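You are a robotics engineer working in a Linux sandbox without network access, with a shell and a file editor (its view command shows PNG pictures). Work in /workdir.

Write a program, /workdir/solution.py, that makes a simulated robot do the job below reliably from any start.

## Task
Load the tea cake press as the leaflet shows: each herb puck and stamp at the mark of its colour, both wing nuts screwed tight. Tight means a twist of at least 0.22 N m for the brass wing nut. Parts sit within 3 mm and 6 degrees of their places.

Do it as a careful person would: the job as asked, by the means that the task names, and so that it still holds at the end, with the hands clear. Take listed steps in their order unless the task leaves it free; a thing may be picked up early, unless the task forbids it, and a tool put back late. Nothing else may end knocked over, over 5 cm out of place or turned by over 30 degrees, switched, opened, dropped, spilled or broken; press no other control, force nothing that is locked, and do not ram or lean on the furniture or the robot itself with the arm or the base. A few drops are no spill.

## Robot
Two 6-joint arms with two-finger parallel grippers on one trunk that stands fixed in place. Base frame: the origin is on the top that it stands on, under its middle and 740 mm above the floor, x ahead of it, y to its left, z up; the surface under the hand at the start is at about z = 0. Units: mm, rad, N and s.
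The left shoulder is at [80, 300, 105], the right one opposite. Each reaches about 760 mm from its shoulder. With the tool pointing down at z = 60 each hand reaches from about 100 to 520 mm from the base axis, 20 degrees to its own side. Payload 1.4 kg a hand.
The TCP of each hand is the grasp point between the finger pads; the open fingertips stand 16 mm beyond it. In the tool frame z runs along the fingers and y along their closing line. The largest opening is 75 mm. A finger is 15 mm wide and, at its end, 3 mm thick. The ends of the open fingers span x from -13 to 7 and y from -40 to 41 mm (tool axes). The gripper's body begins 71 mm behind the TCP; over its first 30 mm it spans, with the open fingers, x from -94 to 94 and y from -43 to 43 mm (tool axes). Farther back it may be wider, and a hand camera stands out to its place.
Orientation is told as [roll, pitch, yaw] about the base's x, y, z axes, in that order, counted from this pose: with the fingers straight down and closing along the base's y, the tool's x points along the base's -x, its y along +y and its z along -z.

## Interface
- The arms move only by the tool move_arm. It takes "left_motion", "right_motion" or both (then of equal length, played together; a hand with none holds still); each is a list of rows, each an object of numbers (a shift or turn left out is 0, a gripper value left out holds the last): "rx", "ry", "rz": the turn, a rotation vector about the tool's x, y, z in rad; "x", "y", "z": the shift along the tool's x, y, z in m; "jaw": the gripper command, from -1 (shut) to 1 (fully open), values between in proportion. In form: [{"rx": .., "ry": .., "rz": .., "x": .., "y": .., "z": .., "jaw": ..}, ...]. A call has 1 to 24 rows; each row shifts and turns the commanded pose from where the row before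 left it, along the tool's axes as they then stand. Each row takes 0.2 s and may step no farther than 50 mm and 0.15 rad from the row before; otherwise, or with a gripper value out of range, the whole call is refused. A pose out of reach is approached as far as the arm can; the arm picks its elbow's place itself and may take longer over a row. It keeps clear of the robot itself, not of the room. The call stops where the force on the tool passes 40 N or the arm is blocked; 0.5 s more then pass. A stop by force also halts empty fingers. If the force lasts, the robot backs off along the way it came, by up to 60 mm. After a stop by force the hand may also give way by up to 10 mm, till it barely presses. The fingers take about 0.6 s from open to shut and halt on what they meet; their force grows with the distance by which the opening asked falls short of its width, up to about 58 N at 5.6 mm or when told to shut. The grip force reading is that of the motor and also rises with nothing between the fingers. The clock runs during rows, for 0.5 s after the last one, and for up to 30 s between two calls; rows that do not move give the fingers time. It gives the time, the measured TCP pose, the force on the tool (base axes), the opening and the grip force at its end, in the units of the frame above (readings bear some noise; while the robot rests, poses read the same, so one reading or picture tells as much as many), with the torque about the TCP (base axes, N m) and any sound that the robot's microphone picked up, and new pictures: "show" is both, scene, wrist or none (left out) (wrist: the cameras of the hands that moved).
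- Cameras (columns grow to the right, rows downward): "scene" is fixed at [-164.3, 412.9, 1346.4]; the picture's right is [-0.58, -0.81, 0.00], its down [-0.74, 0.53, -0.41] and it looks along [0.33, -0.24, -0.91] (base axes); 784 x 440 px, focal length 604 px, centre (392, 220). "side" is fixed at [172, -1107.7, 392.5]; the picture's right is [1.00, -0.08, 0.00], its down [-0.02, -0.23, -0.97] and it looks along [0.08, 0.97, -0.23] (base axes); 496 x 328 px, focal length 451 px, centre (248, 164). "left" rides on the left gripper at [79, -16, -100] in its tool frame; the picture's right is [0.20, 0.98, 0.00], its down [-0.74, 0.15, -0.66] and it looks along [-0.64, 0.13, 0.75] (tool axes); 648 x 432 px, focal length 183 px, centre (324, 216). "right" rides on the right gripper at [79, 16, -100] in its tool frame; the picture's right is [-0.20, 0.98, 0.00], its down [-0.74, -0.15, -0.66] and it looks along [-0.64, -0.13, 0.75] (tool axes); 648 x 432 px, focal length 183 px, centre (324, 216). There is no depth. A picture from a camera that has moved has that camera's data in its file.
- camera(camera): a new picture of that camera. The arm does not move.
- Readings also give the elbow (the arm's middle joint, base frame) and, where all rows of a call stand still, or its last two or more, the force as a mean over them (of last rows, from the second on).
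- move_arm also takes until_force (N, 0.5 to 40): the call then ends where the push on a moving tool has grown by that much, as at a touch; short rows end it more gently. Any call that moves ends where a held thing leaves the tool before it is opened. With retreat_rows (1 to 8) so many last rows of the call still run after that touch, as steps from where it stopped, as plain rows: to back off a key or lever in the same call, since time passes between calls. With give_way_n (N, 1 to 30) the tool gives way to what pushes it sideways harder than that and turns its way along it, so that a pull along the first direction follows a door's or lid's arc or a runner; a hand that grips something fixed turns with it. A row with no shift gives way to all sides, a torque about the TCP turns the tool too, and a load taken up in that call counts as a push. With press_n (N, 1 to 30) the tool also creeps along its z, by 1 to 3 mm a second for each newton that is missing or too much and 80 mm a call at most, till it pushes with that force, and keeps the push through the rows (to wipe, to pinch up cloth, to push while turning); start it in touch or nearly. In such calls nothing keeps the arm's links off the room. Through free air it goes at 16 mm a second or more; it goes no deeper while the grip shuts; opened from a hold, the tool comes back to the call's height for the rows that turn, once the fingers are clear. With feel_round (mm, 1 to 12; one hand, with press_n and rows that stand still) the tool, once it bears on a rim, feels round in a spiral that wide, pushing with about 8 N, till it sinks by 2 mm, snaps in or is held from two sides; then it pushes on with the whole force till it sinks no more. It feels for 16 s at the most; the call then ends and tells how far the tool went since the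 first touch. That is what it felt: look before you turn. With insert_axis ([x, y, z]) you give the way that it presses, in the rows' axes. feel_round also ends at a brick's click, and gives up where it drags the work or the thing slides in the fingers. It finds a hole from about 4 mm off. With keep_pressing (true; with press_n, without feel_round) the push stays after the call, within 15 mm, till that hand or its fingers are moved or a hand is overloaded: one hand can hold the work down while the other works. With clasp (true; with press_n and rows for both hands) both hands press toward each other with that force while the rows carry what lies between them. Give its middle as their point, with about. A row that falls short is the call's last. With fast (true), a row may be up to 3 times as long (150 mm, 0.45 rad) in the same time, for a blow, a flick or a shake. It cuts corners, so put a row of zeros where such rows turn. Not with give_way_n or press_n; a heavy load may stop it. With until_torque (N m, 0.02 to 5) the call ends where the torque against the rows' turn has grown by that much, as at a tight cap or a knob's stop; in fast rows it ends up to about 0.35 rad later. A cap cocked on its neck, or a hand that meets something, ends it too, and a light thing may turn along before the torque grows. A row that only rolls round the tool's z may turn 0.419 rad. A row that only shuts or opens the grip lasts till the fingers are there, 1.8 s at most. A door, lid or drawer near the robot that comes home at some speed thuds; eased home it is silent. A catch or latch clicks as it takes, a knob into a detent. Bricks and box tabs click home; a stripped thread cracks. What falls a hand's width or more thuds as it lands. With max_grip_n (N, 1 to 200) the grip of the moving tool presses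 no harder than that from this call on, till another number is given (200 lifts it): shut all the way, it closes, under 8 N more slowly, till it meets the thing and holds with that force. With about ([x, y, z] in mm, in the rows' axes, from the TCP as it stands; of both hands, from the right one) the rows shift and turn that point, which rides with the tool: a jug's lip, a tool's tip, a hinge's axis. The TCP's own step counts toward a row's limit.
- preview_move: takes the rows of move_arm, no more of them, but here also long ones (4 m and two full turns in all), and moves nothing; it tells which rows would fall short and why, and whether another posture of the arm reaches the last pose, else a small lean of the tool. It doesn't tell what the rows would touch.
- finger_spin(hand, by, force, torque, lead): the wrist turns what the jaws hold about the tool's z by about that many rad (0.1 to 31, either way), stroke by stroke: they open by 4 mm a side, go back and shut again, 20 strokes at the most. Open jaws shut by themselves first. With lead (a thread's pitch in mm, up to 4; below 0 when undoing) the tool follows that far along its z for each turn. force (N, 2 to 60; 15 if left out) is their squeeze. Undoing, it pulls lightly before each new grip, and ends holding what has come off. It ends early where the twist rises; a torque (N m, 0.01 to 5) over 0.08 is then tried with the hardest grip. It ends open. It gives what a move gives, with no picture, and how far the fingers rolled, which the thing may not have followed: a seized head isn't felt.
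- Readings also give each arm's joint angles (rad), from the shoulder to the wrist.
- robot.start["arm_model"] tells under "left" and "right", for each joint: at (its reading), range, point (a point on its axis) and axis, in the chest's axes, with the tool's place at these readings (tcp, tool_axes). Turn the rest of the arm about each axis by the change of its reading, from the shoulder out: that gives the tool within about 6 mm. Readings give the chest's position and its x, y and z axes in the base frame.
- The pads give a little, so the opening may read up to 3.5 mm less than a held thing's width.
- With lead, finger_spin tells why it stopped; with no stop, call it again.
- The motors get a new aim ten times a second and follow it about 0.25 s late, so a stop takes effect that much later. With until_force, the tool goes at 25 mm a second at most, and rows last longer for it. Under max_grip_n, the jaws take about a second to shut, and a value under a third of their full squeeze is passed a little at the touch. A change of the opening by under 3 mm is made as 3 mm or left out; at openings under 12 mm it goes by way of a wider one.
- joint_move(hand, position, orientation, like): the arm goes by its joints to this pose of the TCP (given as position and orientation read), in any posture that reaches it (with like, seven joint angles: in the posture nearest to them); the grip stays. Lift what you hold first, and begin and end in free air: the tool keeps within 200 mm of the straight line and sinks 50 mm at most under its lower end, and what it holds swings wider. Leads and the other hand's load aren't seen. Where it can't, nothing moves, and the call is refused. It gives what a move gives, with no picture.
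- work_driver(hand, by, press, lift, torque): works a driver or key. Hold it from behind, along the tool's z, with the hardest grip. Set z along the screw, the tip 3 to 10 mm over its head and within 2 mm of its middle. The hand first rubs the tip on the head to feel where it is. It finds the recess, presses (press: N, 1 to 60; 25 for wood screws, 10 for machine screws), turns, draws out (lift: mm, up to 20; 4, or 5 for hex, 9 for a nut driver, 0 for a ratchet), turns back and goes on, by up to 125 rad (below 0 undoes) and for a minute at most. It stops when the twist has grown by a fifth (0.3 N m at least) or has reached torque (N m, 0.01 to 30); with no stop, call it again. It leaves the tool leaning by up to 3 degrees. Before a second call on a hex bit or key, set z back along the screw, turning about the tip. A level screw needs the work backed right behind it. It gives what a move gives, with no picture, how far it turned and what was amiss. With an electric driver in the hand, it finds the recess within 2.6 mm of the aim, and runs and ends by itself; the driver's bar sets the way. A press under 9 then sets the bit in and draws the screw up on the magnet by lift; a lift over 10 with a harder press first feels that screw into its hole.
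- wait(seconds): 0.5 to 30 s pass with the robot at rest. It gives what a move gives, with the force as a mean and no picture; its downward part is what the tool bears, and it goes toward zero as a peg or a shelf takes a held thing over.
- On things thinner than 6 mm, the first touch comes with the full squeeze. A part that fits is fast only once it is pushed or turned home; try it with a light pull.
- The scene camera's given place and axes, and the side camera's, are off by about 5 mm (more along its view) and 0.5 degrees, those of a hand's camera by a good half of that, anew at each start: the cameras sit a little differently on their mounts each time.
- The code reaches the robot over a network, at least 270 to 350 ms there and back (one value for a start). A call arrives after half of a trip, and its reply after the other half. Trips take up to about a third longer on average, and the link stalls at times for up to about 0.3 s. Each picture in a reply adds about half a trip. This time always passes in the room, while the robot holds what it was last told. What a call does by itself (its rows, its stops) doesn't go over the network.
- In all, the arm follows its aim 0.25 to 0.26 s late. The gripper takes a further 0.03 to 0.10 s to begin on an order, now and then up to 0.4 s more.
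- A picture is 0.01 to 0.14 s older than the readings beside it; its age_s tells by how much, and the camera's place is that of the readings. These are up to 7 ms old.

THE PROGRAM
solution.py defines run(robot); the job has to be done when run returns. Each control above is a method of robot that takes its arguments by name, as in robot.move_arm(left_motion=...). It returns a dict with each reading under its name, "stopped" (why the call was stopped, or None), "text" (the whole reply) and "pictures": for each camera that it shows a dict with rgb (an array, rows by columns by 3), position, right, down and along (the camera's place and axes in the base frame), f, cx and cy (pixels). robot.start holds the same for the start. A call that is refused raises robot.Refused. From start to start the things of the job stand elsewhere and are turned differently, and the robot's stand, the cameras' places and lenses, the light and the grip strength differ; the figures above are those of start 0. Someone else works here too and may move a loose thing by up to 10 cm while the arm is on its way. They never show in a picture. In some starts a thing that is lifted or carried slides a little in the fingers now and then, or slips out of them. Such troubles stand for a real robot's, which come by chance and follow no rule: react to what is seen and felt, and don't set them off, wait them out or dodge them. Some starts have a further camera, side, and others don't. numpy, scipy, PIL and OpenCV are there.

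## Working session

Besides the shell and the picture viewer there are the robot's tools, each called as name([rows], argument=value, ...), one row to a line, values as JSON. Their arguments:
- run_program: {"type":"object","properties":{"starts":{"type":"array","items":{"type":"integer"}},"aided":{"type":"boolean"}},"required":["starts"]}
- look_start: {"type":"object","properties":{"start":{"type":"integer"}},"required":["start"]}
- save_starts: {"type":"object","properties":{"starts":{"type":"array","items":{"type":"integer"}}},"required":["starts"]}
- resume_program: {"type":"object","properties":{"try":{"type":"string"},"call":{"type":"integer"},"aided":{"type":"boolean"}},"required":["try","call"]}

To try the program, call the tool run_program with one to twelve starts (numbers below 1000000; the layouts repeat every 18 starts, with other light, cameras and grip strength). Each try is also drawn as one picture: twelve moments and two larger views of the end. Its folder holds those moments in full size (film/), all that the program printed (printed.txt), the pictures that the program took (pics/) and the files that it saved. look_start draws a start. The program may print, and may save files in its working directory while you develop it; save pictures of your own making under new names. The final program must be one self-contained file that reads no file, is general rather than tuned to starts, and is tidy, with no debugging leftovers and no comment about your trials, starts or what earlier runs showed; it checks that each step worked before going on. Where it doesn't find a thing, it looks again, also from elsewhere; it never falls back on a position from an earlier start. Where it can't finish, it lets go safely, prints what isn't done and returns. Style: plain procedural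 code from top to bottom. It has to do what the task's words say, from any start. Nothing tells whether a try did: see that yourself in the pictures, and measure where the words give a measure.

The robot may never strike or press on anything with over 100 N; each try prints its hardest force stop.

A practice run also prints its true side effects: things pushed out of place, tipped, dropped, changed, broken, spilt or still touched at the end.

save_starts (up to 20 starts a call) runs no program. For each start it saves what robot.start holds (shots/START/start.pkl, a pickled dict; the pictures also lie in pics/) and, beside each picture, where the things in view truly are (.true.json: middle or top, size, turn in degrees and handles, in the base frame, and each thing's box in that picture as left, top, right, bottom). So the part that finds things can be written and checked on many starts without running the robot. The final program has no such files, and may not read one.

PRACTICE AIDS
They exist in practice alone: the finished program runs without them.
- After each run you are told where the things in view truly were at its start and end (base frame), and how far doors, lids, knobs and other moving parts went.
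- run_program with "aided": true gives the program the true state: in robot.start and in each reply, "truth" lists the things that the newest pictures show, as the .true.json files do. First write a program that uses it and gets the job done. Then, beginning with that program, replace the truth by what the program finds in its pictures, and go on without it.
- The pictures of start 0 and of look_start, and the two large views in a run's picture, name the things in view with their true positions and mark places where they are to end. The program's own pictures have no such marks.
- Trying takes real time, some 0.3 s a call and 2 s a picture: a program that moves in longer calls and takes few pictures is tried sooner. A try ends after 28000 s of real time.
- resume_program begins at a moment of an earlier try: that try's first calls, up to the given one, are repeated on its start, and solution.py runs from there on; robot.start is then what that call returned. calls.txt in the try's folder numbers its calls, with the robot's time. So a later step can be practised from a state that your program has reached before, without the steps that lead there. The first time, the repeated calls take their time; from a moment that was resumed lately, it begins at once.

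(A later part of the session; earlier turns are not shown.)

```bash
cd /workdir && cat src/h_insert.py src/i_nuts.py
```

```text
# ---------------------------------------------------------------- putting a part in its place

FOOT = dict(ring=18.0, puck=24.0, stamp=40.0, beam=78.0, collar=92.0, nut=106.0)
MOUTH = dict(ring=24.0, puck=52.0, stamp=52.0, beam=POST_TOP, collar=POST_TOP, nut=POST_TOP)
RELEASE = dict(FOOT, puck=44.5, nut=114.5)
NUDGES = ((0, 0), (0, 0), (1.4, 0), (0, 1.4), (-1.4, 0), (0, -1.4), (0, 0))


def goal_of(job, kind, index):
    """Where a part belongs."""
    x = POSTS_X[index] if kind in ("collar", "nut") else 0.0 if kind == "beam" else SEATS_X[index]
    goal = job.bed.place @ pose((x, 0, FOOT[kind]))
    if kind in ("puck", "stamp"):
        goal[:2, 3] = job.seated["ring", index].place[:2, 3]
    return goal


def drop_off(job, kind, index):
    """Where a part is let go, and how far above that its way in begins."""
    place = lifted(goal_of(job, kind, index), RELEASE[kind] - FOOT[kind] + 6 * (kind == "puck"))
    return place, MOUTH[kind] - RELEASE[kind] + 8


def read_marks(job, view):
    """Add what this view shows of the colours of the bed's three marks."""
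    for seat in range(3):
        seen = apply(inv(view.camera) @ job.bed.place, mark_points(seat))
        seen = seen[in_sight(view, seen, job.bed)]
        if len(seen):
            job.marks[seat] += [colour_match(sample(view.rgb, project(view, seen)), colour).sum() for colour in COLOURS]


def mark_colour(job, seat):
    return COLOURS[max(permutations(range(3)), key=lambda order: job.marks[range(3), order].sum())[seat]]


def held_at(job, arm, index, yaw, height):
    """The tool's pose that holds its part over its place, with the part's foot at this height."""
    kind = arm.part.kind
    return lifted(goal_of(job, kind, index) @ upright(0, 0, 0, yaw), height - FOOT[kind]) @ inv(arm.grip)


def aside_of(arm, tool):
    """A pose beside this one from which the camera sees past the held beam to the bed and its posts."""
    x, y, _ = tool[:3, :3] @ (25, -35 * np.sign(arm.camera[1, 3]), 0)
    return pose((x, y, 2)) @ tool


def off_place(job, arm, index, yaw, offset):
    """Look at the held part. Gives how far its farthest end is aside of its place plus an offset,
    and the height of its foot."""
    view, kind = look_at_work(job, arm), arm.part.kind
    if kind in ("puck", "stamp") and shown(view, job.seated["ring", index]) > 0.3:
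        sight_part(job, view, job.seated["ring", index])
    ends = np.array([(x, 0, 0) for x in (POSTS_X if kind == "beam" else [0])])
    misses = apply(arm.part.place, ends) - apply(goal_of(job, kind, index) @ upright(0, 0, 0, yaw), ends)
    trace("ERR", to_step(inv(goal_of(job, kind, index) @ upright(0, 0, 0, yaw)) @ arm.part.place))
    return norm((misses - offset)[:, :2], axis=1).max(), FOOT[kind] + misses[:, 2].mean()


def went_in(kind, heights, bias):
    """Whether the last of these heights of a part's foot means that it is in. A nut sinks only 3.5 mm
    onto its post, hardly more than a height is known; in doubt, it is in if it sinks no deeper wherever it is tried."""
    if heights[-1] - bias < RELEASE[kind] + min(0.45 * (MOUTH[kind] - RELEASE[kind]), 6):
        return True
    return kind == "nut" and len(heights) > 2 and np.ptp(heights) < 1.2 and heights[-1] < MOUTH[kind] - 0.2


def insert(job, arm, index):
    """Line the held part up over its place and slide it down till it is home. Where it comes to rest
    on the mouth instead, its height shows by how much the camera misjudges it along its line of sight."""
    part, kind = arm.part, arm.part.kind
    yaw, heights, bias = best_turn(job, arm, *drop_off(job, kind, index)), [], np.zeros(3)
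    over = held_at(job, arm, index, yaw, MOUTH[kind] + 14)
    travel(job, arm, aside_of(arm, over) if kind == "beam" else over, picture=True)
    off_place(job, arm, index, yaw, bias)
    hover = MOUTH[kind] + (6 if kind == "beam" else 4)
    for nudge in NUDGES:
        offset = bias + (*nudge, 0)
        for _ in range(3):
            move(job, arm, pose(offset) @ held_at(job, arm, index, yaw, hover), picture=True)
            if off_place(job, arm, index, yaw, offset)[0] < 0.8:
                break
        if job.bed.missed:
            raise Mishap("the press bed is not where it was")
        home = pose(offset) @ held_at(job, arm, index, yaw, RELEASE[kind] - 2)
        move(job, arm, home, picture=True, stride=8, until_force=20 if heights and kind != "puck" else 12)
        aside, height = off_place(job, arm, index, yaw, bias)
        trace("inserted", aside, height - RELEASE[kind], bias)
        heights.append(height)
        if aside < 4.5 and went_in(kind, heights, bias[2]):
            return
        if abs(max(heights) - MOUTH[kind]) < 6:
            sight = (tool_of(job, arm) @ mount_of(job, arm) - part.place)[:3, 3]
            bias = sight / sight[2] * (0.6, 0.6, 1) * (max(heights) - MOUTH[kind])
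    raise Mishap(f"the {kind} did not go in")


def sits_right(job, view, part, index, least_match):
    """Whether the view shows a part in its place; if it does, the part is entered as seated."""
    goal = goal_of(job, part.kind, index)
    if part.kind == "nut":
        goal[2, 3] = part.place[2, 3] if FOOT["collar"] < part.place[2, 3] < RELEASE["nut"] else RELEASE["nut"]
    if part.kind == "puck":
        top = apply(goal, field(13, 13, HEIGHT["puck"], 3))
        sight = view.camera[:3, 3] - top
        at_mouth = top + sight * ((MOUTH["puck"] - top[:, 2]) / sight[:, 2])[:, None]
        top = top[(norm(at_mouth[:, :2] - goal[:2, 3], axis=1) < 16) & (norm(top[:, :2] - goal[:2, 3], axis=1) < 15)]
        seen = apply(inv(view.camera), top)
        seen = seen[in_sight(view, seen, job.seated["ring", index])]
        match = colour_match(sample(view.rgb, project(view, seen)), part.colour).mean() if len(seen) > 3 else 0.0
        trace("sits", part.kind, match, len(seen))
        right = match > least_match
    else:
        yaws, yaw_spread = (NUT_TURNS, 0.1) if part.kind == "nut" else (None, 0.004)
        fit = fit_thing(view, part.kind, part.colour, goal, (1, 1, 1.5, 0.015, 0.006, yaw_spread), part, yaws)
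        trace("sits", part.kind, fit.match, fit.visible, fit.step)
        right = fit.match > least_match and norm(fit.step[:3]) < 3.5
        if part.kind == "ring":
            goal = goal @ pose((*fit.step[:2] * min(1.6 / norm(fit.step[:2]), 1), 0))
        if part.kind == "nut":
            goal = levelled(fit.place)
    if right:
        part.place, part.lost, part.seated, job.seated[part.kind, index] = goal, False, True, part
    return right


def seen_in_place(job, arm, part, index):
    """Look at a part's place from one side after another till it shows there."""
    x, y = goal_of(job, part.kind, index)[:2, 3]
    return any(sits_right(job, look_from(job, arm, x, y, twist), part, index, GOOD_FIT) for twist in (-0.8, 0.8))


def release(job, arm, index):
    """Let go, lift the hand and make sure that the part sits in its place."""
    part = arm.part
    let_go(job, arm)
    forget(part)
    move(job, arm, lifted(tool_of(job, arm), max(MOUTH[part.kind] + 34 - tool_of(job, arm)[2, 3], 32)), picture=True)
    if not (sits_right(job, observe(job, arm), part, index, WEAK_FIT) or seen_in_place(job, arm, part, index)):
        raise Mishap(f"the {part.kind} does not sit in its place")


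def load(job, kind, index):
    """Fetch a part and put it in its place, unless it has slipped into that place already."""
    colour = mark_colour(job, index) if kind in ("puck", "stamp") else None
    parts = [part for part in job.parts if (part.role, part.colour) == (kind, colour) and not part.seated]
    goal = goal_of(job, kind, index)
    for part in parts:
        if part.lost and part.place is not None and apart(part.place, goal) < 30 \
                and seen_in_place(job, nearest_arm(job, goal), part, index):
            return
    for _ in range(6):
        search(job, parts)
        part = next(part for part in parts if not part.lost)
        if part.kind == kind:
            break
        stand_up(job, part)
    else:
        raise Mishap(f"the {kind} does not stay upright")
    arm = fetch(job, part, *drop_off(job, kind, index))
    insert(job, arm, index)
    if kind == "nut":
        start_nut(job, arm, index)
    else:
        release(job, arm, index)


# ---------------------------------------------------------------- the wing nuts

THREAD_PITCH = 1.5
NUT_HOLD = grasp("nut", -0.24)
NUT_GAP = 60.0
STROKE_END = -np.pi / 2
CAUGHT, SNUG = 3.5, 8.8
TIGHT = 0.45


def depth_of(nut):
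    """How far a nut has gone down its thread. Its turns tell that better than the pictures do,
    unless these show beyond doubt that it has turned idly."""
    idle = np.median(nut.starts[-3:]) - np.median(nut.starts[:3]) - 2.2 if nut.starts else 0.0
    return THREAD_PITCH * nut.turned / (2 * np.pi) - max(idle, 0.0)


def spun(job, arm, nut, tool, angle, lead=0.0, swing=0.14):
    """Rows that swing the hand from a pose about a nut's axis; a positive angle is clockwise from above."""
    axis = upright(*nut.place[:3, 3])
    angles = np.linspace(0, angle, int(abs(angle) / (0.93 * swing)) + 2)[1:]
    tools = [axis @ upright(0, 0, -lead * each / (2 * np.pi), -each) @ inv(axis) @ tool for each in angles]
    return rows_through(arm, leaned(job, arm, tools), 45, swing)


def twist_of(arm, tool):
    """How far the hand is turned, anticlockwise from above, from facing away from the arm's foot."""
    return wrap(heading(tool) + np.pi - bearing(arm, tool))


def room_to_turn(job, arm):
    return twist_of(arm, tool_of(job, arm)) - STROKE_END


def turn_nut(job, arm, nut, angle, swing=0.14, **options):
    """Turn the gripped nut. Tells whether the twist stopped it."""
    before = twist_of(arm, tool_of(job, arm))
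    play(job, arm, spun(job, arm, nut, tool_of(job, arm), angle, THREAD_PITCH, swing), **options)
    turned = before - twist_of(arm, tool_of(job, arm))
    nut.place = nut.place @ upright(0, 0, -THREAD_PITCH * turned / (2 * np.pi), -turned)
    nut.turned += turned
    return bool(job.reply["stopped"])


def nut_hold(arm, nut):
    """The tool's pose for the one of the two grips on a nut's hub that allows the longer stroke."""
    ahead = (heading(nut.place) - bearing(arm, nut.place) - STROKE_END - 0.3) % np.pi + STROKE_END + 0.3
    return upright(*nut.place[:3, 3], bearing(arm, nut.place) + ahead) @ NUT_HOLD


def unseat(job, nut):
    job.seated, nut.seated = {place: part for place, part in job.seated.items() if part is not nut}, False


def lose_nut(job, nut):
    unseat(job, nut)
    forget(nut)
    raise Mishap("the nut is not on its post")


def sight_nut(job, arm, nut):
    """Find the turn of a nut on its post in the newest picture, and the height from which it seems to have started.
    One that is well down its thread is there even if it shows badly."""
    view, fits = observe(job, arm), []
    for yaws in (None, NUT_TURNS):
        fits.append(fit_thing(view, "nut", None, nut.place, (1.5, 1.5, 1.2, 0.004, 0.004, 0.1), nut, yaws))
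        trace("nut", fits[-1].match, fits[-1].step, (inv(job.bed.place) @ fits[-1].place)[:3, 3], nut.turned / np.pi, depth_of(nut))
        if fits[-1].match > 0.35:
            break
    fit = max(fits, key=lambda fit: fit.match + 0.05 * (fit is fits[0]))
    if fit.match > 0.17:
        nut.place = levelled(fit.place)
        nut.starts.append(nut.place[2, 3] + THREAD_PITCH * nut.turned / (2 * np.pi))
    elif depth_of(nut) < CAUGHT:
        lose_nut(job, nut)


def swing_back(job, arm, nut):
    """Let go of the nut and swing back round it to the next grip."""
    play(job, arm, [jaw(NUT_GAP)])
    for _ in range(3):
        tool = upright(*nut.place[:3, 3], heading(tool_of(job, arm)) + np.pi) @ NUT_HOLD
        angle = twist_of(arm, tool) - twist_of(arm, nut_hold(arm, nut))
        if not play(job, arm, spun(job, arm, nut, tool, angle, swing=0.4), picture=True, fast=True):
            return sight_nut(job, arm, nut)
    raise Mishap("the hand could not swing back round the nut")


def reach_nut(job, arm, nut):
    """Bring the open fingers round a nut on its post."""
    travel(job, arm, lifted(nut_hold(arm, nut), 22), picture=True, gap=NUT_GAP)
    sight_nut(job, arm, nut)
    travel(job, arm, nut_hold(arm, nut), picture=True)
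    sight_nut(job, arm, nut)


def grip_nut(job, arm, nut, force):
    """Shut the fingers on a nut's hub."""
    if abs(twist_of(arm, tool_of(job, arm)) - twist_of(arm, nut_hold(arm, nut))) > 1:
        swing_back(job, arm, nut)
    settle(job, arm, nut_hold(arm, nut), 1.5)
    play(job, arm, [jaw(0)], max_grip_n=force)
    if arm.gap < 12 and depth_of(nut) < CAUGHT:
        lose_nut(job, nut)
    if abs(arm.gap - GRIP_WIDTH["nut"] + 1.5) > 3:
        raise Mishap("the fingers missed the hub of the nut")


def start_nut(job, arm, index):
    """Press the held nut lightly on its post and turn it onto the thread."""
    nut = arm.part
    move(job, arm, lifted(tool_of(job, arm), -1.5))
    nut.place = levelled(tool_of(job, arm) @ arm.grip)
    arm.part, nut.seated, job.seated["nut", index] = None, True, nut
    turn_nut(job, arm, nut, np.clip(room_to_turn(job, arm) + 0.3, 0.02, 0.7), until_torque=0.25)
    swing_back(job, arm, nut)


def hand_at_nut(job, index):
    """Gives the nearest arm, with its open fingers round the nut on this post, and the nut."""
    if ("nut", index) not in job.seated:
        load(job, "nut", index)
    nut = job.seated["nut", index]
    arm = nearest_arm(job, nut.place)
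    if norm(apply(tool_of(job, arm), (0, 0, PAD)) - apply(nut.place, (0, 0, 9))) > 8:
        reach_nut(job, arm, nut)
    return arm, nut


def take_off(job, arm, nut):
    """Lift a gripped nut that does not go down off its post, unless a light pull shows that its thread holds."""
    tool = tool_of(job, arm)
    take_hold(job, arm, nut, GRIP_WIDTH["nut"])
    if not move(job, arm, lifted(tool, 12), stride=4, until_force=12):
        unseat(job, nut)
        raise Mishap("the nut has not caught its thread")
    arm.part = None
    move(job, arm, tool)


def run_down(job, index):
    """Screw a nut down till it is just short of its collar: any farther, it would lever the beam up."""
    arm, nut = hand_at_nut(job, index)
    stiff_strokes = 0
    for stroke in range(26):
        if depth_of(nut) > SNUG - 0.1 - 0.5 * min(stiff_strokes, 5):
            return
        grip_nut(job, arm, nut, 25)
        if stroke == 10 and depth_of(nut) < CAUGHT + 1:
            take_off(job, arm, nut)
        if depth_of(nut) < 2:
            move(job, arm, lifted(tool_of(job, arm), -1.5))
        angle = min(room_to_turn(job, arm), 2 * np.pi * (SNUG - depth_of(nut)) / THREAD_PITCH)
        stiff = turn_nut(job, arm, nut, angle, 0.29, until_torque=0.15, fast=True)
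        stiff_strokes = stiff_strokes + 1 if stiff else 0
        swing_back(job, arm, nut)
    raise Mishap("the nut does not go down its thread")


def tighten(job, index, torque):
    """Turn a nut till the wrist reads this twist. The reading includes the joint's friction."""
    arm, nut = hand_at_nut(job, index)
    for _ in range(10):
        grip_nut(job, arm, nut, 58)
        twist = 0.0
        if turn_nut(job, arm, nut, room_to_turn(job, arm), 0.1, until_torque=0.21):
            while twist < torque and room_to_turn(job, arm) > -0.25:
                turn_nut(job, arm, nut, 0.06)
                twist = job.reply[arm.hand + "_moment"][2]
                trace("M", twist, nut.turned / np.pi)
        swing_back(job, arm, nut)
        if twist >= torque:
            return
    raise Mishap("the nut does not get tight")
```

```bash
cd /workdir && cat src/g_grasp.py
```

```text
# ---------------------------------------------------------------- picking up

PITCHES = (0.0, -0.12, -0.24, -0.36, 0.12, 0.24, 0.36)
STEEPEST = 0.62
ALL_ROUND = np.radians(np.arange(0, 360, 10))


def grasp(kind, pitch):
    """The tool's pose in the frame of a part that it holds. The beam is held so that one hole shows in the picture."""
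    pads = (-14 if kind == "beam" else 0, 0, TIP_HEIGHT[kind] + TIP - PAD)
    return pose(pads, (0, pitch, 0)) @ FINGERS_DOWN @ pose((0, 0, -PAD))


def turned(place, yaws, hold):
    return np.array([place @ upright(0, 0, 0, yaw) @ hold for yaw in yaws])


def place_turns(part):
    return (0.0, np.pi) if part.kind == "beam" else ALL_ROUND


def drawbacks(job, arm, tools, part, margin, rise):
    """What speaks against each pose of a hand that is open by a margin round a part
    and has to rise this far from there without leaning. A pose that has failed before counts as worse."""
    angles, room = angles_for(job, arm, tools)
    room = np.minimum(room, angles_for(job, arm, lifted(tools, rise))[1])
    fine, costs, gap = room > 0.04, np.full(len(tools), np.inf), GRIP_WIDTH[part.kind] + margin
    if fine.any():
        space = clearance(tools[fine], obstacles(job, part), gap, margin)
        below, beyond = trespass(job, tools[fine], gap)
        costs[fine] = (2 * ramp(room[fine], 0.25, 0.04) ** 2 + 0.3 * np.abs(angles[fine, 5])
                       + 4 * ramp(space, 12, 0) ** 2 + 3 * np.maximum(1.5 - space, 0)
                       + 3 * np.maximum(below + 1, 0) + 0.1 * np.maximum(beyond, 0))
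    for failed in part.tried:
        costs += 4 * (np.abs((tools - failed)[:, :3] / (0.3, 0.3, 0.3, 8)).max(axis=(1, 2)) < 1)
    return costs + 4 * max(202 - apart(tools[0], other_arm(job, arm).foot), 0)


def best_turn(job, arm, place, rise):
    """The handiest turn in which to put the held part at a pose; if none is in reach, the one that comes closest."""
    yaws = place_turns(arm.part)
    tools = turned(place, yaws, inv(arm.grip))
    costs = drawbacks(job, arm, tools, arm.part, 7, rise)
    nearer = pose(0.06 * (arm.foot - place)[:3, 3]) @ tools
    order = np.lexsort((-angles_for(job, arm, nearer)[1], costs))
    return yaws[next((i for i in order if allowed(job, arm, tools[i])), order[0])]


def holds(kind, rough):
    """Where the pads may lie on a part: (shift from the usual place, the part's width there, cost).
    A rough hold, higher up or on a nut's wing, is good enough to move the part to a better spot."""
    heights = (0,) if kind == "puck" or not rough else (0, 4.5) if kind == "nut" else (0, 4.5, 9)
    wings = (-18, 18) if kind == "nut" and rough else ()
    return [((0, 0, z), GRIP_WIDTH[kind], 0.5 * z) for z in heights] + [((x, 0, 10), WING_WIDTH, 2.0) for x in wings]


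def pick_options(job, arm, part, place, goal, rise, rough=False):
    """The ways to pick a part up at a place that also suit the pose where it is to go, the cheapest first."""
    yaws, options = ALL_ROUND if part.kind in ROUND else (0.0, np.pi), []
    for pitch in PITCHES + (0.5,) * rough:
        usual = grasp(part.kind, pitch)
        at_goal = drawbacks(job, arm, turned(goal, place_turns(part), usual), part, 7, rise).min()
        if at_goal > 40:
            continue
        for margin, (shift, width, price) in product((18, 9), holds(part.kind, rough)):
            tools = turned(levelled(place), yaws, pose(shift) @ usual)
            costs = drawbacks(job, arm, tools, part, margin, 25) + at_goal + 3 * abs(pitch) + 0.05 * (18 - margin)
            options += [SimpleNamespace(cost=cost + price, arm=arm, tool=tool, gap=GRIP_WIDTH[part.kind] + margin,
                                        width=width, way=(pitch, yaw, shift[0]))
                        for cost, tool, yaw in zip(costs, tools, yaws) if cost < 40]
    return sorted(options, key=lambda option: option.cost)


def first_allowed(job, options):
    """The first of these ways to pick a part up that the robot allows."""
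    refused = set()
    for option in options:
        if (option.arm.hand, option.way) not in refused and allowed(job, option.arm, option.tool):
            return option
        refused.add((option.arm.hand, option.way))
    return SimpleNamespace(cost=np.inf)


def settle(job, arm, goal, tolerance):
    """Go to a pose, and go again while the readings say that friction left the hand short of it."""
    for _ in range(4):
        stopped = move(job, arm, goal, stride=15)
        if stopped or norm((inv(goal) @ tool_of(job, arm))[:3, 3]) < tolerance:
            return stopped
    return None


def take_hold(job, arm, part, width):
    """Enter a part as held where it has this width: the pads have centred and squared it.
    A round part that seems to lean by only a few degrees is level."""
    level = part.kind in ROUND and part.place[2, 2] > 0.995
    grip = inv(tool_of(job, arm)) @ (levelled(part.place) if level else part.place)
    arm.part, arm.grip = part, pose((grip[0, 3], 0, grip[2, 3]), (0, np.arctan2(grip[0, 2], grip[2, 2]), 0))
    arm.first_grip, arm.width = arm.grip, width


def sight_held(job, arm, view):
    """Refit the part in the hand, which may have slid since it was gripped."""
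    part, tool = arm.part, tool_of(job, arm)
    fit = fit_thing(view, part.kind, part.colour, tool @ arm.first_grip, (1.0, 0.4, 0.8, 0.008, 0.015, 0.015), part)
    trace("held", part.kind, fit.match, fit.paint, fit.visible, fit.step)
    if fit.match < 0.5 and fit.visible > 0.4:
        spread = (3.0, 0.4, 3.0, 0.008, 0.08, 0.2 if part.kind == "nut" else 0.015)
        slid = fit_thing(view, part.kind, part.colour, tool @ arm.first_grip, spread, part)
        trace("slid", part.kind, slid.match, slid.step)
        if slid.match > max(fit.match + 0.15, 0.35):
            fit, arm.first_grip = slid, inv(tool) @ slid.place
    if fit.match > 0.22 and fit.visible > 0.4:
        part.place, arm.grip = fit.place, inv(tool) @ fit.place


def pick(job, part, option):
    """Pick a part up, looking again on the way down."""
    arm, tool, kind, planned = option.arm, option.tool, part.kind, levelled(part.place)
    part.tried.append(tool)
    for look, go in enumerate([partial(travel, gap=option.gap)] + [move] * 4):
        to_top = max(planned[2, 3] + HEIGHT[kind] + TIP - tool[2, 3], 0)
        go(job, arm, lifted(tool, to_top + (4 if look else 24)), picture=True)
        observe(job, arm)
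        shift = apart(part.place, planned)
        if part.lost or part.kind != kind or shift > 12:
            raise Mishap(f"the {part.role} is not where or how it was")
        change = pose(part.place[:3, 3] - planned[:3, 3]) if kind in ROUND else levelled(part.place) @ inv(planned)
        tool, planned = change @ tool, levelled(part.place)
        if look and shift < 3.5:
            break
    settle(job, arm, tool, 1.2)
    if norm((inv(tool) @ tool_of(job, arm))[:3, 3]) > 4:
        raise Mishap(f"the hand did not get down round the {part.role}")
    play(job, arm, [jaw(0)], max_grip_n=SQUEEZE[part.kind])
    trace("gripped", part.kind, arm.gap, to_step(inv(tool) @ tool_of(job, arm)))
    if not max(option.width - 5, 1) < arm.gap < option.width + 3:
        play(job, arm, [jaw(option.gap)])
        forget(part)
        raise Mishap(f"the fingers missed the {part.role}")
    part.rest, part.tried, part.turned, part.starts = levelled(part.place), [], 0.0, []
    take_hold(job, arm, part, option.width)
    move(job, arm, lifted(tool_of(job, arm), 20), stride=12)


def let_go(job, arm, margin=7.0):
    part, arm.part = arm.part, None
    part.place = tool_of(job, arm) @ arm.grip
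    play(job, arm, [jaw(GRIP_WIDTH[part.kind] + margin)])


def look_at_work(job, arm):
    """Take in the newest picture while a part is in the hand."""
    view = observe(job, arm)
    if arm.part.kind == arm.part.role:
        sight_held(job, arm, view)
    return view


def free_spots(job, part, arms):
    """Level, open places in the work area that these arms all reach, the best for a part first."""
    grid = np.array([(x, y, 0) for x in range(110, 420, 12) for y in range(-480, 600, 12)], float)
    reaches = np.array([norm(grid - arm.foot[:3, 3], axis=1) for arm in arms])
    grid, reaches = grid[reaches.max(axis=0) < 430], reaches[:, reaches.max(axis=0) < 430]
    floors = np.array([floor_under(job, grid + offset) for offset in circle(RADIUS[part.kind] + 14, 0, 12)])
    points = np.vstack([obstacles(job, part), ROBOT])
    area = ConvexHull(np.vstack([landmark_points(job), ROBOT])[:, :2]).equations
    berth = 50 * ramp(points[:, 2], 50, 110)
    room = np.array([(norm(points[:, :2] - spot[:2], axis=1) - berth).min() for spot in grid])
    scores = (np.minimum(room, 60) + 25 * (floors[0] == BOARD_TOP) - 0.03 * norm(grid - part.place[:3, 3], axis=1)
              - 0.3 * np.maximum(reaches.max(axis=0) - 340, 0) - 0.5 * np.maximum(200 - reaches.min(axis=0), 0)
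              - 0.5 * np.maximum(grid[:, 0] + 70 - front_edge(job), 0))
    level = (np.ptp(floors, axis=0) == 0) & (floors[0] < BED_TOP) & (room > RADIUS[part.kind] + 12)
    level &= (grid[:, :2] @ area[:, :2].T + area[:, 2]).max(axis=1) < 0
    return [upright(*grid[i, :2], floors[0, i]) for i in np.argsort(-scores) if level[i]]


def set_down(job, arm, spot):
    """Stand the held part on a free spot."""
    part = arm.part
    spot = spot @ upright(0, 0, 0, best_turn(job, arm, spot, 25))
    travel(job, arm, lifted(spot, 12) @ inv(arm.grip), picture=True)
    look_at_work(job, arm)
    move(job, arm, lifted(spot, -2) @ inv(arm.grip), stride=6, until_force=12)
    let_go(job, arm, 12)
    part.place = upright(*part.place[:2, 3], spot[2, 3], heading(part.place))
    move(job, arm, lifted(tool_of(job, arm), 30), stride=20)


def stand_up(job, part):
    """Grip a fallen part with the hand leaning toward its top, and put it down with the hand leaning the other way."""
    options, width = [], GRIP_WIDTH[part.kind]
    either_way = part.role in ("ring", "puck", "collar") or "180" in part.kind
    for arm, flip, pitch, margin in product(job.arms, (0, np.pi), PITCHES + (0.5, STEEPEST), (18, 9)):
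        tool, lean = levelled(part.place) @ upright(0, 0, 0, flip) @ grasp(part.kind, pitch), pitch * np.cos(flip)
        righting = -lean + STEEPEST * (1 if either_way and lean < 0 else -1)
        cost = drawbacks(job, arm, tool[None], part, margin, 25)[0] - 8 * abs(righting) + 0.05 * (18 - margin)
        options.append(SimpleNamespace(cost=cost, arm=arm, tool=tool, gap=width + margin, width=width,
                                       way=(pitch, flip), tilt=pose(rotation=(0, righting, 0))))
    option = first_allowed(job, sorted((each for each in options if each.cost < 30), key=lambda each: each.cost))
    trace("stand up", part.kind, option.cost, getattr(option, "way", None))
    if not np.isfinite(option.cost):
        raise Stuck(f"the {part.role} has fallen over where it cannot be gripped")
    pick(job, part, option)
    arm, lowest = option.arm, min(apply(option.tilt, body.vertices)[:, 2].min() for body in SHAPES[part.kind].solids)
    arm.grip = arm.grip @ upright(0, 0, 0, option.way[1]) @ inv(lifted(option.tilt, -lowest))
    spots = free_spots(job, part, [arm])[:60:5] + [part.rest]
    costs = [drawbacks(job, arm, turned(spot, ALL_ROUND, inv(arm.grip)), part, 12, 25).min() for spot in spots]
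    set_down(job, arm, spots[np.argmin(costs + 0.25 * np.arange(len(spots)))])
    forget(part)


def fetch(job, part, goal, rise):
    """Get a part into a hand that reaches its goal; if it lies awkwardly, stand it on a better spot first."""
    giver, worker = nearest_arm(job, part.place), nearest_arm(job, goal)

    def best_pick(place):
        options = [option for arm in ([worker] if part.kind == "nut" else job.arms)
                   for option in pick_options(job, arm, part, place, goal, rise)]
        return first_allowed(job, sorted(options, key=lambda option: option.cost + 2 * (option.arm is not worker)))

    option = best_pick(part.place)
    trace("plans", option.cost)
    for spot in free_spots(job, part, [giver, worker])[:12:3] if option.cost > 7 and part.kind != "beam" else ():
        if best_pick(spot).cost < option.cost - 1:
            first = first_allowed(job, pick_options(job, giver, part, part.place, spot, 25, rough=True))
            trace("relay", spot[:3, 3], first.cost)
            if first.cost < option.cost - 1:
                pick(job, part, first)
                set_down(job, giver, spot)
                option = best_pick(part.place)
            break
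    if not np.isfinite(option.cost):
        raise Stuck(f"the {part.kind} lies where it cannot be gripped")
    pick(job, part, option)
    return option.arm
```

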